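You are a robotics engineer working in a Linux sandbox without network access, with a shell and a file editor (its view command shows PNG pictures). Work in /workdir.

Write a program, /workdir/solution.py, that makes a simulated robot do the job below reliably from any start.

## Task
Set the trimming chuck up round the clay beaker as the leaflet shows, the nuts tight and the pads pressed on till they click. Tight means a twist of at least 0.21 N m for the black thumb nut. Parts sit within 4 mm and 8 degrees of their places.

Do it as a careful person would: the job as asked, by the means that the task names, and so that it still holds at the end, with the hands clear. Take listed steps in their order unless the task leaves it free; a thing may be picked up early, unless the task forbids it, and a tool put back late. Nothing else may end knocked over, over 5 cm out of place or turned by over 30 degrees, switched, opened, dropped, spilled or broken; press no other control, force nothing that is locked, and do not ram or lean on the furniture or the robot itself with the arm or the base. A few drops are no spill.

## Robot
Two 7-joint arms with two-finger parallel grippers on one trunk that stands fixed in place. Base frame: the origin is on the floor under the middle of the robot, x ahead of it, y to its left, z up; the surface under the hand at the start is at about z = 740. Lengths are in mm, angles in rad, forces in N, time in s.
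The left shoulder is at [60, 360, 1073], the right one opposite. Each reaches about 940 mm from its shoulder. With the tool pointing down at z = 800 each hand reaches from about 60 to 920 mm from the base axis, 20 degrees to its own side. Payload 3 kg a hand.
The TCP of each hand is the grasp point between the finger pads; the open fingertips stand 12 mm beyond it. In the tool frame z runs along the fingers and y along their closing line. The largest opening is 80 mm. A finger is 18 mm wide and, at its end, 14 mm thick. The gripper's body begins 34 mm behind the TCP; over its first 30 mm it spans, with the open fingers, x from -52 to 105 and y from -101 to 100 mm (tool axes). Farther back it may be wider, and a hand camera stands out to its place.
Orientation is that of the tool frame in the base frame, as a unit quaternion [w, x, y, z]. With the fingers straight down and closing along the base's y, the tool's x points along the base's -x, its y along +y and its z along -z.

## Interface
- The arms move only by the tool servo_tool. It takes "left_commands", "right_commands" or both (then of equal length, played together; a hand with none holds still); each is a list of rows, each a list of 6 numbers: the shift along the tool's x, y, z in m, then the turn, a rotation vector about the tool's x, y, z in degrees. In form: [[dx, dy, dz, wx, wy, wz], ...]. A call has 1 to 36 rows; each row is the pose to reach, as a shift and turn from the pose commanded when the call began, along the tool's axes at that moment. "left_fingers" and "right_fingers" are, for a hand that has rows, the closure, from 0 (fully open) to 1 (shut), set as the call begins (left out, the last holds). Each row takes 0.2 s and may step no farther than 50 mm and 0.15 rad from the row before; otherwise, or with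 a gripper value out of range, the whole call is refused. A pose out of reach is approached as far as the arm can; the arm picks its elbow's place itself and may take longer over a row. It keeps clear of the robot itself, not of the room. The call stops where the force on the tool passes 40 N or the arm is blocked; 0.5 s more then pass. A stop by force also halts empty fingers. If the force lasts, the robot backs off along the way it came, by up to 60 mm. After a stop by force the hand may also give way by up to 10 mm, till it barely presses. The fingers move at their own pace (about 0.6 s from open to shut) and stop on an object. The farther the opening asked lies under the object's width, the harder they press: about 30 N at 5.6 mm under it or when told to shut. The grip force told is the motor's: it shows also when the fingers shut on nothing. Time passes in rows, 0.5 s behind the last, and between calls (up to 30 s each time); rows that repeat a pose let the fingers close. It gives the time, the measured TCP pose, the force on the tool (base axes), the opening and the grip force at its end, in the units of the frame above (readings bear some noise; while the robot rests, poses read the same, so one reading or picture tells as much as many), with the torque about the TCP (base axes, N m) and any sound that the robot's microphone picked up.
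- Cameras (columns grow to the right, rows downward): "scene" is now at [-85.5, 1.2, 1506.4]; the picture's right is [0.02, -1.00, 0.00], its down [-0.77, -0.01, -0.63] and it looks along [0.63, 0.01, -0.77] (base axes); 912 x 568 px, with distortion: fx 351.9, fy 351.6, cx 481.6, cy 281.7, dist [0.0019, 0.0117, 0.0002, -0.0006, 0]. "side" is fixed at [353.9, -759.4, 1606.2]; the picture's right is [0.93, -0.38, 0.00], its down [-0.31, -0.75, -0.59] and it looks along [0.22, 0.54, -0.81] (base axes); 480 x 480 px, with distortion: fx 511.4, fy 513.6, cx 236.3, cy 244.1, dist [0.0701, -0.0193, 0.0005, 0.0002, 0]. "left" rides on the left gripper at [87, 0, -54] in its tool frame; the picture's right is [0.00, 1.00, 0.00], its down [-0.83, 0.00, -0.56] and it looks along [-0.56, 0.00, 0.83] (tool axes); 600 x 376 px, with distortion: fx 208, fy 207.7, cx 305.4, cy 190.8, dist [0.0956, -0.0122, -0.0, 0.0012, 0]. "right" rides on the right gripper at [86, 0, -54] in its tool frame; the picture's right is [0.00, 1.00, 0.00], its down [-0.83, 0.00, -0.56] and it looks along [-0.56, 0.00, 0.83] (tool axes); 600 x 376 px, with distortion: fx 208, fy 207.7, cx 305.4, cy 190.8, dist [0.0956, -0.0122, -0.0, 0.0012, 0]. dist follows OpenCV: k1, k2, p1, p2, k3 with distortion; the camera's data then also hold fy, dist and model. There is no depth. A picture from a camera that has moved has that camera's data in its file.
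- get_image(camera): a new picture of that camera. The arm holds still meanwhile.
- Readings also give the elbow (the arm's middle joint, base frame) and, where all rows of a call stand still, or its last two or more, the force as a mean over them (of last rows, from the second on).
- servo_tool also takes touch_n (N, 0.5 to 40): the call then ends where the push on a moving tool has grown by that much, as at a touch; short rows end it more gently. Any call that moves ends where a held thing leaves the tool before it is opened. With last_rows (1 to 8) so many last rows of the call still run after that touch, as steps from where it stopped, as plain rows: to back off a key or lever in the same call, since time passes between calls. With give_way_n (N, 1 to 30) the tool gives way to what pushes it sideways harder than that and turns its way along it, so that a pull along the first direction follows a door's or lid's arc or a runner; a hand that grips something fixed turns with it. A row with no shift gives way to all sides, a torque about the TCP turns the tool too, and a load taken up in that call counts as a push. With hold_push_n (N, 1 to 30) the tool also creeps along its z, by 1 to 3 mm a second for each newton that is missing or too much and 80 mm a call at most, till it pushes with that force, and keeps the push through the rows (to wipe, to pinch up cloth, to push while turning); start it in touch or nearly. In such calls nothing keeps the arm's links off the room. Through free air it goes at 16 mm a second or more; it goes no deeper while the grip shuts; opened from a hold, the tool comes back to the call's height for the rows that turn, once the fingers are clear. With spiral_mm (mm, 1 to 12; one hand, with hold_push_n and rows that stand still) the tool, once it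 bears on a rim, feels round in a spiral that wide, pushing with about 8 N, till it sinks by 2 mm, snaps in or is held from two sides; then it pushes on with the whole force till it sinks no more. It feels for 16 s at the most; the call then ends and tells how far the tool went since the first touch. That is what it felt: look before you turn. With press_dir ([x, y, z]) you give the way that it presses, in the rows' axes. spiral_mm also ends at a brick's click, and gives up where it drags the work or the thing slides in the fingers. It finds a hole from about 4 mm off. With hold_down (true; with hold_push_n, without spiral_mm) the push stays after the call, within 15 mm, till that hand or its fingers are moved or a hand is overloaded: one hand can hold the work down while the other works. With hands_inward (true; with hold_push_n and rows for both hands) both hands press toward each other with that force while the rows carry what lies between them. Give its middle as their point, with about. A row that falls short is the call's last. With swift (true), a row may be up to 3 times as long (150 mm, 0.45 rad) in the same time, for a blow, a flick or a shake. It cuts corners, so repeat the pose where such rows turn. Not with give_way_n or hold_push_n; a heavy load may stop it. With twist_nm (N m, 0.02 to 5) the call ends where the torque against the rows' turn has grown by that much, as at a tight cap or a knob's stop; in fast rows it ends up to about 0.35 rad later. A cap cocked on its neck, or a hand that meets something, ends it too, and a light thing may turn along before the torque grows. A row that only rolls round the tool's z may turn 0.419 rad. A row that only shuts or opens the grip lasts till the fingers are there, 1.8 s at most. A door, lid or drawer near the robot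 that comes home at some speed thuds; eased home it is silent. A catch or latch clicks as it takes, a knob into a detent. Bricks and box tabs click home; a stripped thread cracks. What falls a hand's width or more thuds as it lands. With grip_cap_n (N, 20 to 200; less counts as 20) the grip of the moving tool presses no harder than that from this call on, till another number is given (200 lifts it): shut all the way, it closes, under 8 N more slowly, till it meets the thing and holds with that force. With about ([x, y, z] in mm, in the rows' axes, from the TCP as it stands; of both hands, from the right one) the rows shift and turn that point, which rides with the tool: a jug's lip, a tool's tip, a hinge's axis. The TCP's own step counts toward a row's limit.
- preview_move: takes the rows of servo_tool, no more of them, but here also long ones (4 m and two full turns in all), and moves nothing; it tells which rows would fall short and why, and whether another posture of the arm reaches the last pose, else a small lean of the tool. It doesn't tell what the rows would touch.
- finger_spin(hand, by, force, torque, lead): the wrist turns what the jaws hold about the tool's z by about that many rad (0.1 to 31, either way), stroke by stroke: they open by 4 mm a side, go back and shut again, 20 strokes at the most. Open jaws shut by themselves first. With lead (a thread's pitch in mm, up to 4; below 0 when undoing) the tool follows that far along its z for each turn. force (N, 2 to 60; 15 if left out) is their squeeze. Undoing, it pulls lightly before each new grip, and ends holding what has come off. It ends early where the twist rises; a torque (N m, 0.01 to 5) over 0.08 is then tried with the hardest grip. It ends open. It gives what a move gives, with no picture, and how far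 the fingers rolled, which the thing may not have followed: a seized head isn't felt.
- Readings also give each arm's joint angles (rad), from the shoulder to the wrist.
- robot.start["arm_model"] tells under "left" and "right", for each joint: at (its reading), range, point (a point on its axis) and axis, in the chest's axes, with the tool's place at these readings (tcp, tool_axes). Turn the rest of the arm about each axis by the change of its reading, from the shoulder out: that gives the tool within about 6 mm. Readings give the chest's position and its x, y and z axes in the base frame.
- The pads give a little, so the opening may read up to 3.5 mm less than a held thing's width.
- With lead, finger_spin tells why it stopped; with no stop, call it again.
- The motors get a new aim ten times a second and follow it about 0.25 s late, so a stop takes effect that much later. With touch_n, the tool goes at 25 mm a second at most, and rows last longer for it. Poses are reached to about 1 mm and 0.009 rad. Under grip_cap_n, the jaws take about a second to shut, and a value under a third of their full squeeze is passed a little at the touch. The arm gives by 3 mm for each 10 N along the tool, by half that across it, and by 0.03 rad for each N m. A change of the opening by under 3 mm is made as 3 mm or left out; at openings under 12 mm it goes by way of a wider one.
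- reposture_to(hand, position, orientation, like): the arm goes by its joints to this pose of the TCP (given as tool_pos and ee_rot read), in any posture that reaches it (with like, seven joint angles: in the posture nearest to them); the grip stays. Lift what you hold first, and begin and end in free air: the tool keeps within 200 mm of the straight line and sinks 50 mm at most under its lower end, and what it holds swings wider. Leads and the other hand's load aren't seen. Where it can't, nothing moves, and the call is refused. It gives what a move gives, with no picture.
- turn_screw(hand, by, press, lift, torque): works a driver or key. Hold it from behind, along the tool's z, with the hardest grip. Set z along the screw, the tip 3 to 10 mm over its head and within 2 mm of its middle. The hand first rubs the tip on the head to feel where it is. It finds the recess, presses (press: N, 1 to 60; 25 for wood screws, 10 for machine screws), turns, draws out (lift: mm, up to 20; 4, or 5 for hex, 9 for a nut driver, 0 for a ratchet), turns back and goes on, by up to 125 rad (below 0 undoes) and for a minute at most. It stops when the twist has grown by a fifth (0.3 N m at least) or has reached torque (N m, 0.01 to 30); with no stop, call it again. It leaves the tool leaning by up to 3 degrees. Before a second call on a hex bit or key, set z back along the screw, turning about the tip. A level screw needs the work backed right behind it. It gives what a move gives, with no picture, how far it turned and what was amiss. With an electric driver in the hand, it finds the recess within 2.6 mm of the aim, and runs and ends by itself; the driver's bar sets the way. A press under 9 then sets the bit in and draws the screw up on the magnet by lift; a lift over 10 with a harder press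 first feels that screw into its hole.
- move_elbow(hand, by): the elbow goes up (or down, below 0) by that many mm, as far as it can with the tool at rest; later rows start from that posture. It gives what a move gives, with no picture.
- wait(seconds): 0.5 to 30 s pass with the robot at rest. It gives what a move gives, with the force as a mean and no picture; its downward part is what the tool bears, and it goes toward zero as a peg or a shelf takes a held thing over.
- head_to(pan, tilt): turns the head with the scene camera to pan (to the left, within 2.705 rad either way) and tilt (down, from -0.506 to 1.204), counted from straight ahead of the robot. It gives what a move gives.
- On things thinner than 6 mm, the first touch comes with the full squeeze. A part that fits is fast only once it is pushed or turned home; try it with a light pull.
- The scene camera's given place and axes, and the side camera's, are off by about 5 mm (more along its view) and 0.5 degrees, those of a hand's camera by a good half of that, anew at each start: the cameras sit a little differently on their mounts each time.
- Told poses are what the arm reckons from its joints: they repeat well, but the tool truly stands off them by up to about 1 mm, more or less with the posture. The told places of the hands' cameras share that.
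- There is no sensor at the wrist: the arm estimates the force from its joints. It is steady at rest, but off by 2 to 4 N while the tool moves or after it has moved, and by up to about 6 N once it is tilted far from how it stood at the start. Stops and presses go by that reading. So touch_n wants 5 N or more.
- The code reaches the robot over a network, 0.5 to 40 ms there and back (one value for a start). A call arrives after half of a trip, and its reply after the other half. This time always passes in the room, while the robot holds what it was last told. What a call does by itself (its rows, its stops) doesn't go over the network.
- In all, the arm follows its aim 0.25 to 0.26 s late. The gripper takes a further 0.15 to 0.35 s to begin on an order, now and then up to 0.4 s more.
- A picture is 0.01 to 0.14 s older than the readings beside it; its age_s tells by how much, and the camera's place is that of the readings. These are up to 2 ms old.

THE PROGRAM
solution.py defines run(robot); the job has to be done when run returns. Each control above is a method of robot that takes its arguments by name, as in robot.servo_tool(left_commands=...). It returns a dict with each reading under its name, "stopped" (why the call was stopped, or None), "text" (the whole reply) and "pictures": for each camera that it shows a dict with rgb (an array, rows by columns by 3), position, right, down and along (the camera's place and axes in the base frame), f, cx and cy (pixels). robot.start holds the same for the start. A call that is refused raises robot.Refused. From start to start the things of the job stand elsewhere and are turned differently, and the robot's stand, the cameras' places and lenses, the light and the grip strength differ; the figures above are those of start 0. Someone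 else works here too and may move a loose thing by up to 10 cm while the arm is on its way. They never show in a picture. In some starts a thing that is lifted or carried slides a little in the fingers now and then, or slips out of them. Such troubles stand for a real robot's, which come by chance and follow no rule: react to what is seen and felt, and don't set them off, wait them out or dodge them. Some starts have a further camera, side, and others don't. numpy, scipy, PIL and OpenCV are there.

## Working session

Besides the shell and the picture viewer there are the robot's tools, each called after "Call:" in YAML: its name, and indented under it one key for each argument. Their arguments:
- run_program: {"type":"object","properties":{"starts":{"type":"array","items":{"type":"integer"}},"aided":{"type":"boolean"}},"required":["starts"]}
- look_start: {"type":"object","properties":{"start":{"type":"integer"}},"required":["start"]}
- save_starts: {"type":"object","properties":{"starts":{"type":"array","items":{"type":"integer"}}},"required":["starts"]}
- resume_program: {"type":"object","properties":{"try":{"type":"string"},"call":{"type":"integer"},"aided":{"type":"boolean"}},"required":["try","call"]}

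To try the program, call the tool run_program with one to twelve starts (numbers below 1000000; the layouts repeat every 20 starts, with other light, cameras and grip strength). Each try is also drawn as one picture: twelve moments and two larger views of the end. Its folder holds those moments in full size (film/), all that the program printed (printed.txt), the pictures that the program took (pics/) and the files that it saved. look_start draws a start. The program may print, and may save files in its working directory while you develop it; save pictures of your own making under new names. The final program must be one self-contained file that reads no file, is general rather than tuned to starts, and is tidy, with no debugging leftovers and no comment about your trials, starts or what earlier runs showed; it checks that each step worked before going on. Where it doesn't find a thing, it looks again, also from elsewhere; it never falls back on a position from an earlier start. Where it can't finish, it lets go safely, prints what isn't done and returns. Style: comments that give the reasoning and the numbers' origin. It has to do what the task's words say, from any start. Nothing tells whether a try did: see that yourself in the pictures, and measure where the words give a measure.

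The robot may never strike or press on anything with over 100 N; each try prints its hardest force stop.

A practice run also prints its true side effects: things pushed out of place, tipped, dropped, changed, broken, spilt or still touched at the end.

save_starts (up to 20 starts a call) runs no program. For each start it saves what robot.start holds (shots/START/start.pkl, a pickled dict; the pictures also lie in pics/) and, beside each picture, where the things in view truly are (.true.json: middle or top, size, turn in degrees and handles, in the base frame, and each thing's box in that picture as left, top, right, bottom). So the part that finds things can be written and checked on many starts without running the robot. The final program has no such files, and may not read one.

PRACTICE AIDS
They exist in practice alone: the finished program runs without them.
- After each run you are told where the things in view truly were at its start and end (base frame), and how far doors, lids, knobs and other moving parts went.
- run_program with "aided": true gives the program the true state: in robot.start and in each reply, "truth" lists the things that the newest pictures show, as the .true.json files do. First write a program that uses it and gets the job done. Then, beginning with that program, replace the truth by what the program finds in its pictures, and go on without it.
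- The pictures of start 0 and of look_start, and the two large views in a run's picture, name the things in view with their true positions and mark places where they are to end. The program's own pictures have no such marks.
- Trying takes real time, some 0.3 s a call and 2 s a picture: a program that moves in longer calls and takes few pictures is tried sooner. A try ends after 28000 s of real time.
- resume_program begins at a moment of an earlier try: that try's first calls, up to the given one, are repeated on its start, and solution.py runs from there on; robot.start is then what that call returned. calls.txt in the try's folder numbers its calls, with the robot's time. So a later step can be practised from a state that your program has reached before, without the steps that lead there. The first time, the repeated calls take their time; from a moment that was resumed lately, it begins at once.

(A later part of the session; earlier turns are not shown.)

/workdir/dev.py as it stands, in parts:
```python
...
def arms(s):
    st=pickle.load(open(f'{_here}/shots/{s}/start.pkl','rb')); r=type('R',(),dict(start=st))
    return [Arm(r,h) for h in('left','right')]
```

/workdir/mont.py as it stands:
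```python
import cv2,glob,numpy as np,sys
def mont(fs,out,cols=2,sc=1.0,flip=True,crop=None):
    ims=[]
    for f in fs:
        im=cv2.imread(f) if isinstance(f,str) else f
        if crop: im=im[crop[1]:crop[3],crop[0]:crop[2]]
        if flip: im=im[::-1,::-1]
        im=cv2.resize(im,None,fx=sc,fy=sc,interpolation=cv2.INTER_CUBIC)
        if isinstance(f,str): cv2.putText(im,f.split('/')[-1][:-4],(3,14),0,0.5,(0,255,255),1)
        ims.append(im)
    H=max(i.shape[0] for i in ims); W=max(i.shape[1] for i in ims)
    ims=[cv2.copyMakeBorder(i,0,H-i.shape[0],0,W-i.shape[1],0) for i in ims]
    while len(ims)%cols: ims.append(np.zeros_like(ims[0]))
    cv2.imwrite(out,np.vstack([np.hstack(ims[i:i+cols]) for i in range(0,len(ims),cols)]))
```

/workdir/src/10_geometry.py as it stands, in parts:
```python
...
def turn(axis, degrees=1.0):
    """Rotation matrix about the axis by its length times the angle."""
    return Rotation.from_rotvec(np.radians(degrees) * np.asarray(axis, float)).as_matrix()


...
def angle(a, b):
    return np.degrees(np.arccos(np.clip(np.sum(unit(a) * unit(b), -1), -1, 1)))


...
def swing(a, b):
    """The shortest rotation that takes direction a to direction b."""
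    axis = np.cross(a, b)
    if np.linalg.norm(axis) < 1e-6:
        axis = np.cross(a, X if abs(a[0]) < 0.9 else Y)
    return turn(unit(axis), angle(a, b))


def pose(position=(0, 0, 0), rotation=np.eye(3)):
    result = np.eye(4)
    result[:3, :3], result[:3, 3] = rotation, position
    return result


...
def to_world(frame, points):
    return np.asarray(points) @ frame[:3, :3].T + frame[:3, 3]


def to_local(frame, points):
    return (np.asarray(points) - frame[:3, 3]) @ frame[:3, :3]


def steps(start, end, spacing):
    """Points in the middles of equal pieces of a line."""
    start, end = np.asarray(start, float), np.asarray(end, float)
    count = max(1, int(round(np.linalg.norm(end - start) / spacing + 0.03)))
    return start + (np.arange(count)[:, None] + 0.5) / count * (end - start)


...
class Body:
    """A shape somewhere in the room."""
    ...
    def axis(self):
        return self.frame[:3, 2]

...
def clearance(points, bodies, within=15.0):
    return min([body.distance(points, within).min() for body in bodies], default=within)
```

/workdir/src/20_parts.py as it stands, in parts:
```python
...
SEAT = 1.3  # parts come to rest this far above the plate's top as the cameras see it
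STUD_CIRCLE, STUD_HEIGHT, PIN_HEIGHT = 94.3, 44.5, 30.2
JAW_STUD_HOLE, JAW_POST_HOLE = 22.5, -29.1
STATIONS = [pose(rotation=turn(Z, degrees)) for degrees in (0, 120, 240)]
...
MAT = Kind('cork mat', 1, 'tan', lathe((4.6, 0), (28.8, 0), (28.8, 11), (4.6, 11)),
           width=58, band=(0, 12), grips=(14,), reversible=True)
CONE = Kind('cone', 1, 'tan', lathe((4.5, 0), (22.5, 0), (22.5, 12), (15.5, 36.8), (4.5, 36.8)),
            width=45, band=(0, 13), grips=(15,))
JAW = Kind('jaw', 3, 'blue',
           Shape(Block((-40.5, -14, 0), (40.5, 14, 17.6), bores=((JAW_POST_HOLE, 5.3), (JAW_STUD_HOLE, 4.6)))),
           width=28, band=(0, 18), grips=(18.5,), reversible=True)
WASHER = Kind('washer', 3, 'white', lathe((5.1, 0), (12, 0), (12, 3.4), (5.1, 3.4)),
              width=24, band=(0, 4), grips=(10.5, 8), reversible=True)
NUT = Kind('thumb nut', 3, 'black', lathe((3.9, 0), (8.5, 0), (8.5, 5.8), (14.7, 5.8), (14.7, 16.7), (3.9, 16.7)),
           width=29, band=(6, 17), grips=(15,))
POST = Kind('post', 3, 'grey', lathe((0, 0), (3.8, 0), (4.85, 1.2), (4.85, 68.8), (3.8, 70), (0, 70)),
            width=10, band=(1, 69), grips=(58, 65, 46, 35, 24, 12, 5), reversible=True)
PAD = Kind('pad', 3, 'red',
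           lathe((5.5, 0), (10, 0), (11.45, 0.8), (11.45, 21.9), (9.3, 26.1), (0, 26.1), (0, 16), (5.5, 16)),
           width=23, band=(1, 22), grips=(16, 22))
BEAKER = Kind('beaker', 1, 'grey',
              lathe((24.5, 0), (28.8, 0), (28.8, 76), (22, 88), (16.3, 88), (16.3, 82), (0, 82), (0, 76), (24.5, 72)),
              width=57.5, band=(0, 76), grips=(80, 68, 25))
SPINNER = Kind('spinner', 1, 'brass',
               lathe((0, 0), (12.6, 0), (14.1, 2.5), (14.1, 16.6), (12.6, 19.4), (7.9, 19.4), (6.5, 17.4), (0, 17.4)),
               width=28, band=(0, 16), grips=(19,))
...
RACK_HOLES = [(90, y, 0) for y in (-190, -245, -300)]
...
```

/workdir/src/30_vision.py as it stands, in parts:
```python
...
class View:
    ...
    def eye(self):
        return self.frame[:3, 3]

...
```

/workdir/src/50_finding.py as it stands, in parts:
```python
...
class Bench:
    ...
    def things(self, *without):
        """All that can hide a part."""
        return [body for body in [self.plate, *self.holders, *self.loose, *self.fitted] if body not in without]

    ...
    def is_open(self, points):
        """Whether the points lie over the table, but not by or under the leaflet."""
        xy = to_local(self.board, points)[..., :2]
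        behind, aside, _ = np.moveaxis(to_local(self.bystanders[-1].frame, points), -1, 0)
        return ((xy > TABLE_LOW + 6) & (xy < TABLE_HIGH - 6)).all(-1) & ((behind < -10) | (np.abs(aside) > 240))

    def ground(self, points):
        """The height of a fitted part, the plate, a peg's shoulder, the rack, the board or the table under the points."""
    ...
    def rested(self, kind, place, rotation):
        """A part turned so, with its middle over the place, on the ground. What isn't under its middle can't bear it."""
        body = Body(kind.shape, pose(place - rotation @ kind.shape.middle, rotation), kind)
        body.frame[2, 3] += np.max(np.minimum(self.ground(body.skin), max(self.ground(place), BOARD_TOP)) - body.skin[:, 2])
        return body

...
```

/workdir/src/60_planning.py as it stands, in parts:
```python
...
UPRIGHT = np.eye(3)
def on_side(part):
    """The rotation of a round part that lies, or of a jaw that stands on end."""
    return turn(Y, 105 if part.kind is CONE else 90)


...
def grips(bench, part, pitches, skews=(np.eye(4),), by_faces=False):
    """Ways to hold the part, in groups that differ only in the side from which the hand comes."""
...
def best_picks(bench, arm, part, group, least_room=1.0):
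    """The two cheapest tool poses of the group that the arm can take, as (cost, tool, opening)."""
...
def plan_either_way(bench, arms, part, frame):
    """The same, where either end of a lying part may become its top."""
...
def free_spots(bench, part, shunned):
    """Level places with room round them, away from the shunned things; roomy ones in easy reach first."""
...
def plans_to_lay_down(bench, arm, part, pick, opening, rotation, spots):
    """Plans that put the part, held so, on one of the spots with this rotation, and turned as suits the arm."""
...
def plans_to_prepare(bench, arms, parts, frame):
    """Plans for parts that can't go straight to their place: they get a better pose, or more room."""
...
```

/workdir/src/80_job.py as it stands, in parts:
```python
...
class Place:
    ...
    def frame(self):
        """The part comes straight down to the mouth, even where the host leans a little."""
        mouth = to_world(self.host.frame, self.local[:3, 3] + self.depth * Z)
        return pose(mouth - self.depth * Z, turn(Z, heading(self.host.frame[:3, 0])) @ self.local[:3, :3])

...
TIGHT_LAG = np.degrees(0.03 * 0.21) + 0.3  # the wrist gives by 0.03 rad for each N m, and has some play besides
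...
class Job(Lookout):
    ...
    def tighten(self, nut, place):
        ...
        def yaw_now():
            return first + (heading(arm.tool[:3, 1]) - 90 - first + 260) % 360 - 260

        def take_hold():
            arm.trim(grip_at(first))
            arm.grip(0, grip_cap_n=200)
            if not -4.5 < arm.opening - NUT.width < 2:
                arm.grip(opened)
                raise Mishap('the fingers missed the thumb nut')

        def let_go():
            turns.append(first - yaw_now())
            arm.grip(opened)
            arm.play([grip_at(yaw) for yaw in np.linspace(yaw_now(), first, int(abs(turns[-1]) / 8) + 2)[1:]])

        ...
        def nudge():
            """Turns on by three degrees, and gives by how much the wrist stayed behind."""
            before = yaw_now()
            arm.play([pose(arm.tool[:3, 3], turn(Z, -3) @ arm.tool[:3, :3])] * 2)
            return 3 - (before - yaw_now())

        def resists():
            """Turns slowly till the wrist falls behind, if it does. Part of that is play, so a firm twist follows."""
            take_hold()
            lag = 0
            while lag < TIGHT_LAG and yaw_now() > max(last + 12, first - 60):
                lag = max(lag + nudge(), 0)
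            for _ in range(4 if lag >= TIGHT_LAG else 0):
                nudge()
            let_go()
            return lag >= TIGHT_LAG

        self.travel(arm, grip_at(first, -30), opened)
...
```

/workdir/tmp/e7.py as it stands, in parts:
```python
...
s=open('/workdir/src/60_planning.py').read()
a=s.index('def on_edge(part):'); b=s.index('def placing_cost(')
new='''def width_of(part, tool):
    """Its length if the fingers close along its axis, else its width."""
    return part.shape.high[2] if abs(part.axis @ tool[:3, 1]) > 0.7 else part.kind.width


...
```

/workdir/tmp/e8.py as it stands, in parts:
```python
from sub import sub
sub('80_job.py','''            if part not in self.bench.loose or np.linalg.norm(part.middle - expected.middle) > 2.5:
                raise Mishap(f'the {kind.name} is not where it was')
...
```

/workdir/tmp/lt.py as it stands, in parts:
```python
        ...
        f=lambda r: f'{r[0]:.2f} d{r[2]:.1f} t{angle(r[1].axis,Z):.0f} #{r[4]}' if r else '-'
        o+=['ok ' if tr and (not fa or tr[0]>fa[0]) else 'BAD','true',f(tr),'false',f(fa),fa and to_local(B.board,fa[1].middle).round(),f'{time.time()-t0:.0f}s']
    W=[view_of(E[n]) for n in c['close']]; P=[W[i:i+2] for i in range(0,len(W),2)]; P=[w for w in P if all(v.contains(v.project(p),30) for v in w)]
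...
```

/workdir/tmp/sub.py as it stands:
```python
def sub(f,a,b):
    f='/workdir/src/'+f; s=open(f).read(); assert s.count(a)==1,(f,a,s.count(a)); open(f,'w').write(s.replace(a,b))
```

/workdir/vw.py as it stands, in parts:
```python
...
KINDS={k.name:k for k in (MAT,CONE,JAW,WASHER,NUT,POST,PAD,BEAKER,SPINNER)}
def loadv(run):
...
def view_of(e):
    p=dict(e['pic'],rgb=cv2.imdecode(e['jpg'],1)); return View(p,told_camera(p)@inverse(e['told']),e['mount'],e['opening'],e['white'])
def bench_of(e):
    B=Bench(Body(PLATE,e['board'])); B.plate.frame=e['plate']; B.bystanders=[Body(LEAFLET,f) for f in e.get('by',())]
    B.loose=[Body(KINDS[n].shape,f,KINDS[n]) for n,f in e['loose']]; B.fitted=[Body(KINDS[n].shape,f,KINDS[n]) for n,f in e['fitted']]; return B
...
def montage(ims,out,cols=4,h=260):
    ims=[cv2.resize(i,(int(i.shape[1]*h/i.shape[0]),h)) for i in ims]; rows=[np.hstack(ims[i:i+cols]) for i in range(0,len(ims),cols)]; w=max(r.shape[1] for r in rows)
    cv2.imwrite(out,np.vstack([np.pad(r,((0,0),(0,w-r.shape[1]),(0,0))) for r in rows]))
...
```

```bash
cd /workdir; ./py tmp/tw2.py 029_start150 029_start149 029_start156 | cut -c1-200
```

```text
029_start149
     fast 87 w 29.1>29.1 T 0.09>0.15>0.2 s0.00
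     slow lag 0.4 0.5 0.7 0.8 0.7 0.3 0.4 0.2 | w 29.1..28.8 28.5 27.9 | T 0.46 0.45 0.38 0.17 0.29 -0.11 > 0.07 s0.00
     slow lag 0.4 0.5 0.3 0.8 0.7 0.8 0.7 0.4 | w 27.9..28.5 28.8 29.1 | T 0.52 0.76 0.40 0.40 0.43 0.44 > -0.03 s0.58
029_start149
     fast 74 w 27.9>27.0 T 0.11>-0.06>-0.03 s-0.48
     slow lag 0.8 1.0 0.6 0.5 0.6 | w 28.8..29.1 29.1 29.1 | T 0.27 0.55 0.45 0.36 0.41 0.43 > 0.16 s0.57
     slow lag 0.8 0.6 0.4 0.3 0.3 | w 28.5..28.8 28.8 29.1 | T 0.27 0.66 0.76 0.72 0.62 0.66 > 0.25 s0.46
029_start149
     fast 118 w 29.1>28.8 T -0.16>-0.34>-0.24 s-0.51
     slow lag 0.1 -0.2 0.1 0.9 0.7 0.7 1.0 1.0 | w 28.5..27.0 27.0 27.0 | T -0.04 0.22 0.24 0.20 0.28 0.33 > -0.22 s1.19
     slow lag 0.9 0.9 0.6 0.4 0.4 | w 29.1..28.8 28.5 27.9 | T 0.02 0.18 0.14 -0.13 -0.02 -0.13 > -0.10 s0.11
029_start150
     fast 160 w 28.9>28.9 T 0.01>-0.27>-0.21 s0.11
     fast 56 w 28.9>27.4 T -0.11>0.03>0.11 s0.00
     slow lag 0.3 0.2 0.1 0.7 0.7 0.5 0.6 0.7 | w 28.9..27.4 27.4 27.4 | T 0.05 0.22 0.28 0.28 0.36 0.32 > 0.03 s0.47
     slow lag 0.0 0.3 0.6 0.7 0.9 1.1 0.9 0.9 | w 29.3..27.4 27.4 27.4 | T 0.29 0.26 0.21 0.20 0.45 0.30 > -0.17 s0.97
029_start150
     fast 158 w 28.1>27.4 T 0.08>-0.11>0.12 s-0.58
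     slow lag 0.7 0.4 0.5 0.3 0.2 | w 29.3..28.9 28.9 28.1 | T 0.13 0.27 0.07 0.20 -0.04 0.09 > 0.02 s0.00
     slow lag 0.7 0.4 0.5 0.4 0.2 | w 29.3..28.9 28.9 28.5 | T -0.03 0.27 0.05 0.10 0.13 0.00 > 0.04 s0.00
029_start150
     fast 87 w 27.7>27.4 T -0.13>-0.03>0.05 s0.00
     slow lag 0.6 0.6 0.4 0.8 0.7 0.3 0.6 0.4 | w 27.4..28.5 28.9 28.9 | T 0.47 0.50 0.45 0.48 0.35 0.29 > -0.01 s0.51
     slow lag 0.8 0.5 0.4 0.3 0.4 | w 29.3..28.9 28.9 28.5 | T -0.07 0.09 0.14 0.17 -0.06 -0.03 > -0.06 s0.00
029_start156
     fast 74 w 27.2>27.2 T -0.2>-0.52>-0.2 s-0.51
     slow lag 0.8 0.6 0.6 0.5 0.2 | w 29.0..29.2 29.2 28.8 | T -0.23 0.05 0.03 0.07 -0.07 -0.09 > -0.17 s0.00
     slow lag 0.1 -0.1 0.2 1.0 0.9 1.1 0.8 1.0 | w 29.0..27.2 27.2 27.2 | T -0.32 0.05 -0.04 0.10 0.19 0.23 > -0.40 s1.24
029_start156
     fast 99 w 28.8>27.2 T 0.04>-0.27>-0.03 s-0.57
     slow lag 0.0 -0.1 0.6 0.7 0.7 1.3 1.0 | w 28.4..27.2 27.2 27.2 | T -0.29 0.13 0.26 0.40 0.34 0.61 > -0.03 s0.93
     slow lag -0.3 -0.2 0.4 0.8 1.0 0.7 0.5 0.5 | w 29.2..27.6 27.8 28.4 | T 0.11 0.45 0.57 0.25 0.30 0.14 > -0.08 s0.58
029_start156
     fast 104 w 28.8>28.4 T -0.16>-0.2>-0.24 s0.00
     slow lag 0.1 0.8 1.0 1.0 1.0 1.4 | w 27.6..27.2 27.2 27.2 | T -0.35 0.27 0.23 0.28 0.27 0.29 > -0.19 s1.02
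     slow lag 0.2 0.1 0.5 1.2 1.3 1.0 1.0 1.0 | w 28.8..27.6 27.8 28.4 | T 0.06 0.22 0.34 0.32 0.21 0.24 > -0.18 s0.51
```

```bash
cd /workdir; cat > tmp/e1.py <<'E'
from sub import sub
sub('80_job.py','''            """Turns slowly till the wrist falls behind, if it does. Part of that is play, so a firm twist follows."""
            take_hold()
            lag = 0
            while lag < TIGHT_LAG and yaw_now() > max(last + 12, first - 60):
                lag = max(lag + nudge(), 0)
            for _ in range(4 if lag >= TIGHT_LAG else 0):
                nudge()
            let_go()
            return lag >= TIGHT_LAG
''','''            """One slow stroke. Gives whether the wrist fell behind. The pads may slip, so it goes on for five firm steps."""
            take_hold()
            lag = firm_steps = 0
            while firm_steps < 5 and yaw_now() > max(last, first - 60):
                lag = max(lag + nudge(), 0)
                firm_steps += lag >= TIGHT_LAG
            let_go()
            return firm_steps > 0
''')
E
./py tmp/e1.py; for s in 143 146 147; do echo == $s; grep -v " \. servo\| \. move_\|\. pic\| chuck \| hold " runs/029_start$s/log.txt | tail -42 | cut -c1-190; done
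```

```text
== 143
 465  > confirm left thumb nut@[758.7  24.1 811.5]
 467   = thumb nut[758.9  24.2 819.7] t1 0.69@811 0.62@812 0.18@818 0.20@822
 467  = thumb nut[758.9  24.2 819.7] t1
 467 > tighten thumb nut[758.9  24.2 819.7] t1 thumb nut@[758.7  24.  811.2]
 638  = True 0.77@804 0.73@805 0.23@810
 638 strokes -----S-S----SS nut z 803.8
 638 > move_toward thumb nut@[617.4 -57.8 811. ]
 638  > take right thumb nut at [ 609.6 -294.2  760.4] cost 1.3 lean 0 b 0 open 41 to [617.4 -57.8 811. ]
 645   last look 0.58 thumb nut[ 609.2 -294.5  760.4] t0
 650  > put right thumb nut@[617.4 -57.8 811. ] 
 662  > confirm right thumb nut@[618.5 -56.8 811.4]
 664   = thumb nut[617.9 -56.8 819.9] t0 0.73@812 0.71@813 0.19@819 0.30@822
 664  = thumb nut[617.9 -56.8 819.9] t0
 664 > tighten thumb nut[617.9 -56.8 819.9] t0 thumb nut@[617.9 -56.9 811.4]
 792  = True 0.72@804 0.70@805 0.25@810
 792 strokes -------S-----S nut z 804.2
 792 > move_toward thumb nut@[619.2 106.4 811.3]
 792  > take right thumb nut at [ 718.4 -294.6  760.4] cost 2.2 lean 5 b 5 open 41 to [619.2 106.4 811.3]
 797   last look 0.71 thumb nut[ 718.3 -294.5  760.4] t0
 802  > put right thumb nut@[619.2 106.4 811.3] 
 815  > confirm right thumb nut@[619.7 105.8 811.5]
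 817   = thumb nut[619.5 106.  819.8] t0 0.75@811 0.72@813 0.25@818 0.31@822
 817  = thumb nut[619.5 106.  819.8] t0
 817 > tighten thumb nut[619.5 106.  819.8] t0 thumb nut@[619.6 106.1 811.1]
 938  = True 0.76@803 0.75@804 0.20@810
 938 strokes -------------S nut z 803.1
 938 > move_toward post@[707.4  24.2 781.9]
 938  > take right post at [ 755.6 -220.8  787. ] cost 0.5 lean 0 b 0 open 22 to [707.4  24.2 781.9]
 944   last look 0.49 post[ 755.5 -220.7  787. ] t0
 949  > put right post@[707.4  24.2 781.9] 
 950   INJECT post d1000 [ 755.3 -220.5  902.3]
 952   . wait r 0 t1586 [ 756.2 -220.3  925.9] F [0.6 0.7 1.7] Tz-0.08 w18.0 y-29.80 {'seconds': 1.0} 
 953   !! Slipped('injected post')
 953  !! Slipped('injected post')
 953 > take_stock
 978  > inspect post[ 542.8 -200.9  787. ] t3
 988   = 0.31 post[ 542.8 -200.9  787. ] t3
1009  > inspect post[ 740.8 -205.7  808.4] t26
1016   = 0.19 post[ 740.8 -205.7  808.4] t26
1041  > inspect post[972.4 677.7 775. ] t0
1041   !! ValueError('need at least one array to concatenate')
1041  !! ValueError('need at least one array to concatenate')
== 146
2169   > put right pad@[758.  -25.9 836.9] 
2182   > confirm right pad@[758.9 -25.6 837.3]
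2184    = pad[759.7 -24.9 850.1] t0 0.64@837 0.52@839 0.26@844 0.22@848
2184   = pad[759.7 -24.9 850.1] t0
2184  > press_pad pad[759.7 -24.9 850.1] t0
2191   = True
2191  > press_pad pad[759.7 -24.9 850.1] t0
2191   = True
2191 > fit_pad post[694.3 -59.8 817.5] t0 post@[694.6 -60.3 782.5]
2191  > move_toward pad@[694.2 -59.9 837.5]
2191   > take left pad at [571.  175.4 765.1] cost 1.3 lean 0 b 0 open 35 to [694.2 -59.9 837.5]
2197    last look 0.77 pad[571.6 175.7 765.1] t0
2202   > put left pad@[694.2 -59.9 837.5] 
2214   > confirm left pad@[693.1 -60.4 837.4]
2216    = pad[694.  -60.2 850.1] t1 0.65@837 0.55@840 0.35@844 0.28@847
2216   = pad[694.  -60.2 850.1] t1
2216  > press_pad pad[694.  -60.2 850.1] t1
2225   = True
2225  > press_pad pad[694.  -60.2 850.1] t1
2225   = True
2225 > fit_pad post[695.4  12.1 817.2] t1 post@[695.2  11.7 782.2]
2225  > move_toward pad@[695.7  11.8 837.2]
2225   > take left pad at [786.1 129.1 764.7] cost 2.2 lean 28 b 60 open 29 to [570.9 135.6 752. ]
2230    last look 0.72 pad[785.1 130.1 764.6] t84
2235   > lay_down left pad at [785.1 130.1 764.6] cost 2.2 lean 28 b 60 open 29 to [570.9 135.6 752. ]
2235    > put left pad@[570.9 135.6 752. ] 
2238     INJECT pad d3 [572.  129.6 907.8]
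2240     . wait r 0 t3649 [ 379.3 -580.  1049.5] F [-0.4 -0.4 -3.1] Tz-0.03 w0.0 y-0.11 {'seconds': 1.0} ['heard: thud']
2243    > inspect pad[570.9 135.6 765. ] t0
2250     = 0.08 pad[570.9 135.6 765. ] t0
2250  > move_toward pad@[695.7  11.8 837.2]
2250   > take_stock
2279    . repos r 0 t3700 [ 640.5 -402.2 1050.4] F [ 1.4 -0.9 -1.8] Tz-0.24 w79.6 y-0.11 {'hand': 'right', 'position': [640.3535805776161, -402.1552999282794, 1050.0], 'orientation': [np.flo
2283    > inspect pad[836.  504.2 753.4] t4
2291     = 0.24 pad[836.  504.2 753.4] t4
2306    > inspect pad[873.7 509.9 751. ] t92
2316     = 0.34 pad[873.7 509.9 751. ] t92
2338    > inspect pad[947.9 480.8 754.3] t14
2338     !! ValueError('need at least one array to concatenate')
2338    !! ValueError('need at least one array to concatenate')
2338   !! ValueError('need at least one array to concatenate')
2338  !! ValueError('need at least one array to concatenate')
== 147
1288  > press_pad pad[697.5 -36.  850.4] t1
1288   = True
1288 > fit_pad post[ 696.2 -110.5  817.4] t0 post@[ 696.2 -109.9  782.3]
1288  > move_toward pad@[ 696.  -110.6  837.4]
1288   > take right pad at [ 752.6 -462.7  751.7] cost 10.4 lean 46 b 45 open 35 to [ 696.  -110.6  837.4]
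1293    last look 0.79 pad[ 752.4 -463.   751.7] t91
1298   > put right pad@[ 696.  -110.6  837.4] 
1300    INJECT pad d204 [ 735.  -361.4  912.2]
1302    . wait r 0 t2128 [ 724.4 -300.2  911.9] F [-0.6 -2.4 -1.7] Tz0.01 w31.4 y-6.09 {'seconds': 1.0} 
1303    !! Slipped('injected pad')
1303   !! Slipped('injected pad')
1303  > take_stock
1322   > inspect pad[ 770.1 -279.1  763.5] t88
1330    = 0.79 pad[ 770.7 -279.6  763.9] t91
1330  > move_toward pad@[ 696.  -110.8  837.5]
1330   !! Mishap('the pad can not be gripped where it seems to lie')
1331  > take_stock
1352   > inspect pad[ 770.2 -279.3  763.5] t89
1360    = 0.67 pad[ 770.8 -279.5  763.8] t91
1360  > move_toward pad@[ 696.2 -110.8  837.2]
1360   !! Mishap('the pad can not be gripped where it seems to lie')
1361  > take_stock
1381   > inspect pad[ 770.3 -279.3  763.5] t89
1389    = 0.55 pad[ 770.8 -279.4  763.7] t91
1389  > move_toward pad@[ 695.7 -110.9  837.3]
1389   !! Mishap('the pad can not be gripped where it seems to lie')
1390  > take_stock
1410   > inspect pad[ 770.2 -279.1  763.7] t89
1419    = 0.43 pad[ 770.2 -279.1  763.7] t89
1433   > inspect pad[ 769.7 -278.2  763.8] t84
1441    = 0.43 pad[ 770.6 -279.6  763.9] t91
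1441  > move_toward pad@[ 695.8 -111.   837.2]
1441   !! Mishap('the pad can not be gripped where it seems to lie')
1442  > take_stock
1462   > inspect pad[879.  439.7 751.8] t93
1470    = 0.19 pad[879.  439.7 751.8] t93
1484   > inspect pad[874.3 487.7 753.3] t2
1494    = 0.17 pad[874.3 487.7 753.3] t2
1514   > inspect pad[982.1 428.5 753.1] t2
1514    !! ValueError('need at least one array to concatenate')
1514   !! ValueError('need at least one array to concatenate')
1514  !! ValueError('need at least one array to concatenate')
```

```bash
cd /workdir; ls runs/029_start143 runs/029_start143/film | head -40; cat tmp/insp.py; cat tmp/g3.py; cat tmp/lost.py | head -50
```

```text
runs/029_start143:
calls.txt
film
film.png
log.txt
pics
printed.txt
solution.py
views.pkl
views80.pkl

runs/029_start143/film:
00_0s.png
01_56s.png
02_106s.png
03_154s.png
04_244s.png
05_393s.png
06_618s.png
07_808s.png
08_998s.png
09_1166s.png
10_1435s.png
11_1766s.png
from vw import *
import re
def inspections(run,names=None):
    """(kind, entries of the two views, logged score, logged middle, tilt)"""
    E=loadv(run); L=open(f'runs/{run}/log.txt').read().split('\n'); pics=[]
    for l in L:
        if '. pic' in l: pics.append(int(l[:4]))
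        m=re.match(r'\s*(\d+)\s+= (-?[\d.]+) ([a-z ]+)\[(.*?)\] t(\d+)',l)
        if m and (not names or m.group(3) in names) and all(n in E for n in pics[-2:]):
            yield KINDS[m.group(3)],[E[n] for n in pics[-2:]],float(m.group(2)),np.array(m.group(4).split(),float),int(m.group(5))
from vw import *
for run,s,kind in (('028_start121',1,PAD),('028_start122',2,WASHER)):
    E=loadv(run); e=E[list(E)[-1]]; B=bench_of(e); A=arms(s); t0=time.time()
    parts=[b for b in B.loose if b.kind is kind]
    fr=pose([b for b in B.fitted if b.kind is POST][-1].frame[:3,3]+55*Z) if kind is PAD else B.plate.frame@STATIONS[2]@pose((94,0,19))
    p=next(plans_to_prepare(B,A,parts,fr),None)
    print(p and (p.cost,p.arm.side,p.part.kind.name,p.opening,angle(p.pick[:3,2],-Z),to_local(p.pick,p.part.middle),p.part.axis@p.pick[:3,:3],p.frame[:3,3],centred_hold(p.pick,p.part)),time.time()-t0)
for x in (515,615,715):
  for y in (-75,0,75):
    print(x,y,[[a.posture(pose(np.array((x+10,y,927))+np.array(sh)/3,attitude(-90*a.sign))) is not None for a in A] for sh in ((0,0,0),(70,-70,0),(30,80,20),(110,-30,0))])
"""cases of lost parts in aided runs -> /workdir/data/lost.pkl"""
from vw import *
import re
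NAME={'post':'steel chuck post','washer':'nylon washer','pad':'rubber pad','thumb nut':'black thumb nut','jaw':'chuck jaw','cork mat':'cork mat','cone':'wooden centring cone','beaker':'upturned clay beaker','spinner':'brass trimming spinner'}
out=[]
for f in sorted(glob.glob('runs/02[5-9]_*/log.txt')+glob.glob('runs/03[0-9]_*/log.txt')):
    run=f.split('/')[1]; E=loadv(run)
    if not E: continue
    L=open(f).read().split('\n'); first=True
    for i,l in enumerate(L):
        if '> take_stock' not in l: continue
        if first: first=False; continue
        ind=l.index('>'); pics=[]
        for m in L[i+1:]:
            d=len(m[4:])-len(m[4:].lstrip())+4
            if d<=ind: break
            if '. pic' in m: pics.append((int(m[:4]),d-ind))
        if len(pics)<4 or any(n not in E for n,_ in pics): continue
        groups=[[n for n,_ in g] for k,g in itertools.groupby(pics,key=lambda p:p[1]) if k==1]
        close=[n for n,d in pics if d>1]
        B=bench_of(E[pics[0][0]])
        for kind in KINDS.values():
            if B.missing(kind):
                known=[b.middle for b in B.loose+B.fitted if b.kind is kind]
                T=[t for n,_ in pics for t in (E[n]['truth'] or []) if t['name']==NAME[kind.name] and all(np.linalg.norm(t['centre']-k)>9 for k in known)]
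                t=T[0] if T else None
                out.append(dict(run=run,kind=kind.name,groups=groups,close=close,truth=t))
                print(run,pics[0][0],kind.name,len(groups),t and (to_local(B.board,t['centre']).round(),t['tilt'],t['yaw']))
pickle.dump(out,open('data/lost.pkl','wb'))
```

```bash
cd /workdir; cat > tmp/m1.py <<'E'
from vw import *
E=loadv('029_start143'); ns=[n for n in E if 1009<n<=1016]; print(ns)
ims=[]
for n in ns:
    e=E[n]; v=view_of(e); ims.append(v.rgb[::-1,::-1,::-1])
    print([t for t in e['truth'] if 'post' in t['name']])
B=bench_of(e); print(to_world(B.board,RACK_HOLES))
montage(ims,'tmp/a.png',2,376)
E
./py tmp/m1.py
```

```text
[1013, 1016]
[{'name': 'steel chuck post', 'centre': [755.0, -165.0, 787.0], 'size': [10.0, 10.0, 70.0], 'yaw': -90.0, 'tilt': 0, 'foot_top_z': [752.0, 822.0]}, {'name': 'steel chuck post', 'centre': [742.0, -219.0, 801.0], 'size': [10.0, 10.0, 70.0], 'yaw': -91.0, 'tilt': 26, 'foot_top_z': [767.0, 835.0]}, {'name': 'steel chuck post', 'centre': [755.0, -275.0, 787.0], 'size': [10.0, 10.0, 70.0], 'yaw': -90.0, 'tilt': 0, 'foot_top_z': [752.0, 822.0]}]
[{'name': 'steel chuck post', 'centre': [755.0, -165.0, 787.0], 'size': [10.0, 10.0, 70.0], 'yaw': -90.0, 'tilt': 0, 'foot_top_z': [752.0, 822.0]}, {'name': 'steel chuck post', 'centre': [742.0, -219.0, 801.0], 'size': [10.0, 10.0, 70.0], 'yaw': -91.0, 'tilt': 26, 'foot_top_z': [767.0, 835.0]}, {'name': 'steel chuck post', 'centre': [755.0, -275.0, 787.0], 'size': [10.0, 10.0, 70.0], 'yaw': -90.0, 'tilt': 0, 'foot_top_z': [752.0, 822.0]}]
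[[ 755.77 -165.38  752.  ]
 [ 755.75 -220.38  752.  ]
 [ 755.74 -275.38  752.  ]]
```

View /workdir/tmp/a.png

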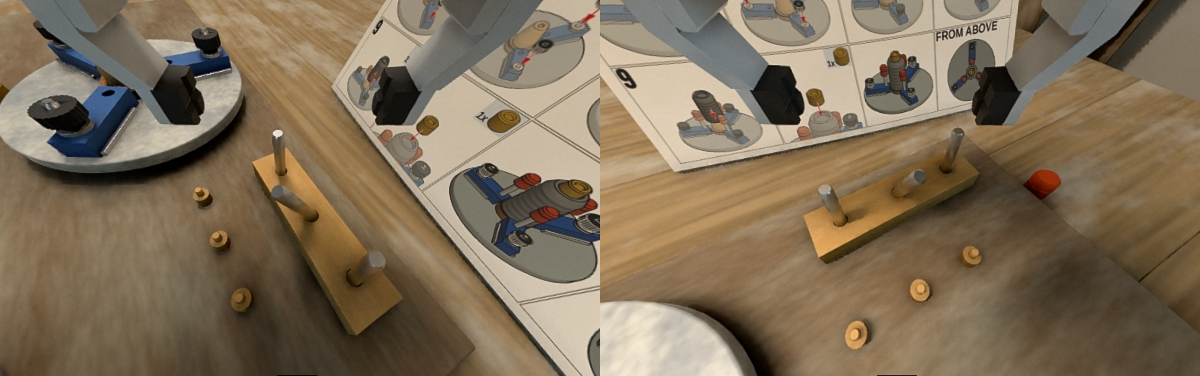

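```bash
cd /workdir; f() { awk -v a=$2 -v b=$3 '{n=substr($0,1,4)+0} n>=a && n<=b' runs/029_start$1/log.txt | cut -c1-170; }; f 157 1120 1640 | grep -v " \. servo\| \. move_\|\. pic\| chuck \| hold "; echo; f 141 180 520 | grep -v " \. servo\| \. move_\|\. pic\| chuck \| hold \|last look\|> put\|> lay_down\|> inspect" | head -50
```

```text
1120  > put right post@[755.7 -25.7 781.6] 
1122   INJECT post d132 [ 797.6 -235.7  924.8]
1124   . wait r 0 t1932 [769.1 -94.8 924.8] F [ 0.5 -0.3 -1.3] Tz-0.18 w18.0 y14.25 {'seconds': 1.0} 
1125   !! Slipped('injected post')
1125  !! Slipped('injected post')
1125 > take_stock
1148  > inspect post[ 850.9 -155.   757. ] t90
1156   = 0.69 post[ 853.  -154.5  756.8] t90
1156 > move_toward post@[756.1 -25.9 781.5]
1156  > take right post at [ 804.9 -214.9  787. ] cost 1.0 lean 0 b 0 open 22 to [756.1 -25.9 781.5]
1162   last look 0.62 post[ 805.  -214.9  787. ] t0
1167  > put right post@[756.1 -25.9 781.5] 
1179  > confirm right post@[755.9 -25.8 781.8]
1181   = post[756.6 -25.3 817. ] t1 0.57@782 0.52@785 0.50@789 0.50@792
1181  = post[756.6 -25.3 817. ] t1
1181 > move_toward post@[692.9 -61.9 782.2]
1181  > take right post at [572.8 174.5 756.8] cost 17.9 lean 40 b 50 open 22 to [692.9 -61.9 782.2]
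1192   > inspect post[572.8 174.5 756.8] t90
1200    . repos r 0 t2080 [ 379.6 -580.4 1049.8] F [ 1.3  2.2 -1. ] Tz-0.03 w21.8 y0.11 {'hand': 'right', 'position': [380.0, -580.0, 1050.0], 'orientation': [np.float64(
1208    = 0.55 post[574.1 174.3 756.9] t90
1208   !! Stuck('the arm did not get there')
1208  !! Stuck('the arm did not get there')
1209 > take_stock
1209 > move_toward post@[692.9 -61.9 782.2]
1209  > take left post at [574.1 174.3 756.9] cost 1.3 lean 20 b 70 open 22 to [552.2 144.6 756.8]
1214   last look 0.54 post[572.2 174.2 756.9] t90
1219  > lay_down left post at [572.2 174.2 756.9] cost 1.3 lean 20 b 70 open 22 to [552.2 144.6 756.8]
1219   > put left post@[552.2 144.6 756.8] 
1222    INJECT post d3 [564.2 165.7 792.9]
1224    . wait r 0 t2132 [ 380.1 -579.5 1050.4] F [ 0.1  0.5 -0.8] Tz-0.04 w21.8 y0.00 {'seconds': 1.0} 
1227   > inspect post[569.7 174.9 756.8] t90
1235    = 0.54 post[570.5 175.  756.8] t90
1235 > move_toward post@[692.9 -61.9 782.2]
1235  > take left post at [570.5 175.  756.8] cost 16.5 lean 45 b 45 open 22 to [692.9 -61.9 782.2]
1239   last look 0.53 post[570.3 175.3 756.8] t90
1244  > put left post@[692.9 -61.9 782.2] 
1257  > confirm left post@[692.3 -61.  781.9]
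1259   = post[693.  -61.8 816.6] t0 0.69@782 0.55@785 0.51@789 0.50@792
1259  = post[693.  -61.8 816.6] t0
1259 > move_toward post@[694.5  12.2 782. ]
1259  !! Mishap('the post can not be gripped where it seems to lie')
1259 > take_stock
1283  > inspect post[ 851.4 -154.5  757. ] t90
1290   = 0.51 post[ 853.  -154.7  756.5] t90
1290 > move_toward post@[692.8  11.8 781.7]
1290  !! Mishap('the post can not be gripped where it seems to lie')
1291 > take_stock
1314  > inspect post[ 851.1 -154.5  757. ] t90
1322   = 0.39 post[ 851.1 -154.5  757. ] t90
1336  > inspect post[ 914.2 -468.2  774.9] t3
1344   = 0.42 post[ 914.2 -468.2  774.9] t3
1364  > inspect post[ 856.7 -155.1  753.4] t75
1372   = 0.31 post[ 856.7 -155.1  753.4] t75
1386  > inspect post[ 662.1 -407.4  774.4] t6
1394   = 0.23 post[ 662.1 -407.4  774.4] t6
1394 > move_toward post@[692.3  11.8 781.7]
1394  > take_stock
1417   > inspect post[ 916.8 -456.9  774.2] t4
1425    = 0.46 post[ 939.4 -459.5  775. ] t0
1425  > take right post at [ 939.4 -459.5  775. ] cost 1.2 lean 50 b 50 open 16 to [ 569.8 -265.1  752. ]
1430   last look 0.33 post[ 939.1 -459.7  775. ] t0
1430   > inspect post[ 939.4 -459.5  775. ] t0
1438    = 0.46 post[ 943.5 -459.5  775. ] t0
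1438   !! Mishap('the post is not where it was')
1438  !! Mishap('the post is not where it was')
1438 > take_stock
1438 > move_toward post@[692.9  12.2 781.7]
1438  !! Mishap('the post can not be gripped where it seems to lie')
1438 > take_stock
1446  . repos r 0 t2747 [ 724.5  -25.2 1050. ] F [ 0.6 -0.1 -2.2] Tz-0.07 w79.6 y90.00 {'hand': 'right', 'position': [724.7297396215979, -25.085239290198903, 1050.0], 'or
1469  > inspect post[739.9 -25.5 797.7] t90
1480   = 0.25 post[739.9 -25.5 797.7] t90
1494  > inspect post[ 913.2 -459.1  775.1] t5
1502   = 0.31 post[ 913.2 -459.1  775.1] t5
1522  > inspect post[ 857.  -155.4  753.2] t75
1530   = 0.32 post[ 857.  -155.4  753.2] t75
1544  > inspect post[710.1 -60.6 802.8] t106
1553   = 0.32 post[712.  -65.7 817. ] t0
1553 > move_toward post@[692.6  11.6 781.6]
1553  > take right post at [712.  -65.7 817. ] cost 1.4 lean 0 b 0 open 22 to [692.6  11.6 781.6]
1559   last look 0.09 post[712.  -67.1 817. ] t0
1559   > inspect post[712.  -65.7 817. ] t0
1566    = 0.32 post[711.2 -65.7 817. ] t0
1575   > inspect post[711.2 -65.7 817. ] t0
1582    = 0.33 post[719.1 -56.3 800.6] t76
1582   !! Mishap('the fingers did not get round the post')
1582  !! Mishap('the fingers did not get round the post')
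1582 > take_stock
1582 > move_toward post@[692.6  11.6 781.6]
1582  > take left post at [719.1 -56.3 800.6] cost 0.8 lean 24 b 128 open 22 to [551.1 146.5 773.7]
1589   last look 0.08 post[719.6 -57.1 800.6] t104
1589   > inspect post[719.1 -56.3 800.6] t104
1601    = 0.24 post[719.1 -56.3 800.6] t104
1601   !! Mishap('the post is not where it was')
1601  !! Mishap('the post is not where it was')
1601 > take_stock
1623  > inspect post[ 857.3 -155.1  752.7] t76
1634   = 0.28 post[ 857.3 -155.1  752.7] t76

 182   = 0.78 thumb nut[ 784.2 -355.6  750.9] t21
 191   = 0.88 jaw[807.  221.7 760.8] t0
 191 > set_aside <bound method Job.may_topple of <<run_path>.Job object at 0x
 191  > take left beaker at [632.6 386.  795.9] cost 0.4 lean 0 b 0 open 69.5 to [809.5 345.8 752. ]
 223    = 0.77 beaker[809.6 346.  795.9] t0
 223  = True
 223 > move_toward cork mat@[715.9  25.2 782.4]
 223  > take left cork mat at [584.6 205.3 757.4] cost 3.3 lean 5 b 5 open 64 to [715.9  25.2 782.4]
 246  > confirm left cork mat@[714.9  24.8 781.6]
 248   = cork mat[715.2  24.2 786.4] t1 0.78@781 0.66@782 0.33@790 0.35@791
 248  = cork mat[715.2  24.2 786.4] t1
 248 > move_toward cone@[714.7  24.8 793.5]
 248  > take left cone at [542.2 306.8 770.4] cost 1.7 lean 5 b 5 open 51 to [714.7  24.8 793.5]
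 261   INJECT cone d95 [619.3 180.7 883.6]
 263   . wait r 0 t408 [ 379.9 -579.5 1048.9] F [ 1.2 -0.2  0. ] Tz0.10 w79.9 y-0.23 {'seconds': 1.0} 
 264   !! Slipped('injected cone')
 264  !! Slipped('injected cone')
 264 > take_stock
 291   = 0.73 cone[649.5 300.  771.1] t104
 291 > move_toward cone@[715.3  25.3 793.6]
 291  > take left jaw at [729.3 402.8 757.6] cost 3.0 lean 15 b 10 open 40 to [ 570.4 -294.5  752. ]
 324    = 0.91 jaw[ 571.9 -294.7  760.8] t0
 324 > move_toward cone@[715.3  25.3 793.6]
 324  > take left cone at [649.5 300.  771.1] cost 0.5 lean 24 b 80 open 57 to [562.8 201.9 776.7]
 354    = 0.77 cone[569.7 185.4 770.7] t104
 354 > move_toward cone@[715.3  25.3 793.6]
 354  > take left spinner at [566.9  91.1 761.7] cost 0.5 lean 0 b 0 open 40 to [620.2  25.  782. ]
 385    = 0.77 spinner[621.3  24.8 791.7] t0
 385 > move_toward cone@[714.5  25.1 794.1]
 385  > take left cone at [569.7 185.4 770.7] cost 0.5 lean 24 b 80 open 57 to [562.7 201.9 776.7]
 414    = 0.77 cone[569.7 184.6 770.8] t103
 414 > move_toward cone@[714.5  25.1 794.1]
 414  > take left cone at [569.7 184.6 770.8] cost 0.5 lean 23 b 80 open 57 to [562.9 202.  776.7]
 440    = 0.76 cone[569.6 185.4 770.8] t104
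 440 > move_toward cone@[714.5  25.1 794.1]
 440  > take left cone at [569.6 185.4 770.8] cost 0.5 lean 24 b 80 open 57 to [562.9 202.  776.7]
 465    = 0.78 cone[570.4 185.  770.1] t105
 465 > move_toward cone@[714.5  25.1 794.1]
 465  > take left jaw at [674.9 270.6 760.7] cost 1.1 lean 0 b 0 open 40 to [569.5 345.5 752. ]
 476    INJECT jaw d1000 [675.1 270.2 862.8]
 478    . wait r 0 t833 [ 379.8 -579.6 1050. ] F [-0.3  1.8  0.6] Tz0.02 w79.9 y0.00 {'seconds': 1.0} 
 479    !! Slipped('injected jaw')
 479   !! Slipped('injected jaw')
 479  !! Slipped('injected jaw')
 479 > take_stock
 508   = 0.90 jaw[674.  272.5 760.7] t0
 508 > move_toward cone@[715.   25.4 793.7]
 508  > take left cone at [570.4 185.  770.1] cost 0.5 lean 25 b 80 open 57 to [563.3 202.  776.9]
```

```bash
cd /workdir; grep -n "def arms" -A8 dev.py; cat > tmp/g4.py <<'E'
from vw import *
E=loadv('029_start141'); A=arms(1)
for n0 in (330,358,420):
    n=min(k for k in E if k>n0-5); e=E[n]; B=bench_of(e); cone=[b for b in B.loose if b.kind is CONE][0]
    print(n,cone.middle,cone.axis,[ (b.kind.name,(b.middle-cone.middle).round()) for b in B.loose if np.linalg.norm(b.middle-cone.middle)<130])
    picks = [(base + cost, arm, pick, opening) for base, group in grips(B, cone, range(-140, 141, 10)) for arm in A for cost, pick, opening in best_picks(B, arm, cone, group)]
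    spots=free_spots(B,cone,())
    print([s.round() for s in spots[:6]],[s.round() for s in spots if s[2]>770])
    for c,arm,pick,op in picks:
        b=angle(pick[:3,2],-cone.axis)
        if b<75: print(arm.side,f'{c:.1f} lean {angle(pick[:3,2],-Z):.0f} b {b:.0f} cam up {pick[2,0]:.2f}',len(list(plans_to_lay_down(B,arm,cone,pick,op,UPRIGHT,spots))))
E
./py tmp/g4.py
```

```text
37:def arms(s):
38-    st=pickle.load(open(f'{_here}/shots/{s}/start.pkl','rb')); r=type('R',(),dict(start=st))
39-    return [Arm(r,h) for h in('left','right')]
331 [649.49 299.95 771.08] [ 0.37 -0.89 -0.25] [('jaw', array([ 25., -29., -10.])), ('cone', array([0., 0., 0.]))]
[array([570., 185., 752.]), array([570., 225., 752.]), array([570., 305., 752.]), array([569., 345., 752.]), array([610., 186., 752.]), array([570., 265., 752.])] [array([620.,  25., 782.]), array([762., 108., 781.]), array([763., -57., 782.])]
left 19.8 lean 34 b 70 cam up 0.56 0
left 19.8 lean 37 b 70 cam up 0.55 0
354 [569.73 185.48 772.18] [ 0.37 -0.89 -0.25] [('spinner', array([ -3., -94., -11.])), ('cone', array([0., 0., 0.]))]
[array([570., 185., 752.]), array([570., 225., 752.]), array([620.,  25., 782.]), array([610., 186., 752.]), array([570., 305., 752.]), array([570., 265., 752.])] [array([620.,  25., 782.]), array([762., 108., 781.]), array([763., -57., 782.])]
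left 14.7 lean 44 b 60 cam up 0.70 0
right 15.9 lean 44 b 60 cam up 0.70 0
left 18.6 lean 34 b 70 cam up 0.56 0
left 19.6 lean 37 b 70 cam up 0.55 0
right 19.7 lean 34 b 70 cam up 0.56 0
right 21.3 lean 37 b 70 cam up 0.55 0
417 [569.69 184.6  770.78] [ 0.37 -0.9  -0.23] [('cone', array([0., 0., 0.]))]
[array([570., 185., 752.]), array([570., 145., 752.]), array([570., 225., 752.]), array([610., 186., 752.]), array([570., 305., 752.]), array([570., 265., 752.])] [array([762., 107., 782.]), array([762., -57., 782.])]
left 15.2 lean 43 b 60 cam up 0.69 0
right 16.4 lean 43 b 60 cam up 0.69 0
left 18.8 lean 33 b 70 cam up 0.55 0
left 19.6 lean 37 b 70 cam up 0.54 0
right 19.9 lean 33 b 70 cam up 0.55 0
right 21.2 lean 37 b 70 cam up 0.54 0
```

```bash
cd /workdir; mkdir -p keep/src12 && cp src/*.py keep/src12/; cat > tmp/mc.py <<'E'
"""Monte Carlo: can dropped parts be got to their place by the planner (ideal execution)?"""
from vw import *
import sys
names=sys.argv[1].split(','); N=int(sys.argv[2]); runs=sys.argv[3:] or ['029_start146','029_start149','029_start152','029_start158']
only=os.environ.get('ONLY')
def target(B,kind):
    plate=B.plate; stations=sorted(STATIONS,key=lambda s:-(plate.frame@s)[0,0]); k=sum(b.kind is kind for b in B.fitted); st=stations[min(k,2)]
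    F=lambda kd:[b for b in B.fitted if b.kind is kd]
    return {MAT:lambda:plate.frame@pose(SEAT*Z),CONE:lambda:plate.frame@pose(13.3*Z),JAW:lambda:plate.frame@st@pose((STUD_CIRCLE-JAW_STUD_HOLE,0,SEAT)),WASHER:lambda:plate.frame@st@pose((STUD_CIRCLE,0,19.3)),
     NUT:lambda:plate.frame@st@pose((STUD_CIRCLE,0,30.3)),POST:lambda:F(JAW)[k].frame@pose(JAW_POST_HOLE*X),PAD:lambda:pose(F(POST)[k].frame[:3,3]+55*Z),BEAKER:lambda:plate.frame@pose(13.3*Z),SPINNER:lambda:plate.frame@pose(95.3*Z)}[kind]()
for run in runs:
    E=loadv(run); A=arms(int(run.split('start')[1])%20)
    for name in names:
        kind=KINDS[name.replace('_',' ')]
        es=[e for e in E.values() if e['load'] and e['load'][0]==kind.name]
        if not es: continue
        e=es[-1]; prev=[x for x in E.values() if any(n==kind.name for n,_ in x['loose']) and len(x['loose'])>=18]
        homes=[f[:3,3] for n,f in prev[0]['loose'] if n==kind.name]
        res=[]
        for i in range(N):
            if only and str(i) not in only.split(','): continue
            rng=np.random.default_rng(i+int(run[-3:])); B=bench_of(e); B.loose=[b for b in B.loose if b.kind is not kind]; fr=target(B,kind)
            while True:
                h=homes[rng.integers(len(homes))]; p=h+max(rng.uniform(-1,1),0)*(fr[:3,3]-h)+rng.normal(0,35,3)
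                rot=turn(Z,rng.uniform(0,360))@(np.eye(3) if kind in (MAT,WASHER) else (turn(X,90) if rng.random()<.3 else np.eye(3)) if kind is JAW else on_side(Body(kind.shape,np.eye(4),kind)) if kind is POST or rng.random()<.6 else turn(Y,180*(rng.random()<.5)))
                part=B.rested(kind,p,rot); around=part.middle+4*np.array([X,Y,-X,-Y])
                if clearance(part.skin,B.things()+B.bystanders,5)>-0.5 and B.is_open(part.middle) and np.ptp(B.ground(around))==0 and B.ground(p)<802: break
            B.loose.append(part); t0=time.time(); where=f'{to_local(B.board,part.middle).round()} ax{part.axis.round(1)}'; moves=[]
            for step in range(8):
                if plan_either_way(B,A,part,fr): break
                plan=next(plans_to_prepare(B,A,[part],fr),None)
                if not plan: moves.append('NONE'); break
                moves.append(plan.part.kind.name[:3]+f'{angle(plan.frame[:3,2],Z):.0f}')
                rot=plan.frame[:3,:3]
                if angle(rot[:,2],Z)<30: rot=swing(rot[:,2],Z)@rot
                plan.part.frame=B.rested(plan.part.kind,to_world(plan.frame,plan.part.kind.shape.middle),rot).frame
            else: moves.append('LOOP')
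            res.append(moves)
            if len(moves)>3 or moves and moves[-1] in ('NONE','LOOP'): print('  ',run[-3:],kind.name,i,where,moves,f'{time.time()-t0:.0f}s',flush=True)
        print(run[-3:],'plate',B.plate.frame[:2,3].round(),kind.name,'fail',sum(bool(m) and m[-1] in('NONE','LOOP') for m in res),'/',len(res),'moves',sum(map(len,res)),flush=True)
E
time timeout 570 ./py tmp/mc.py post 15 029_start146 029_start149
```

```text
146 plate [715. -25.] post fail 0 / 15 moves 9
149 plate [515.  24.] post fail 0 / 15 moves 7
real	2m54.074s
user	2m53.017s
sys	0m0.180s
```

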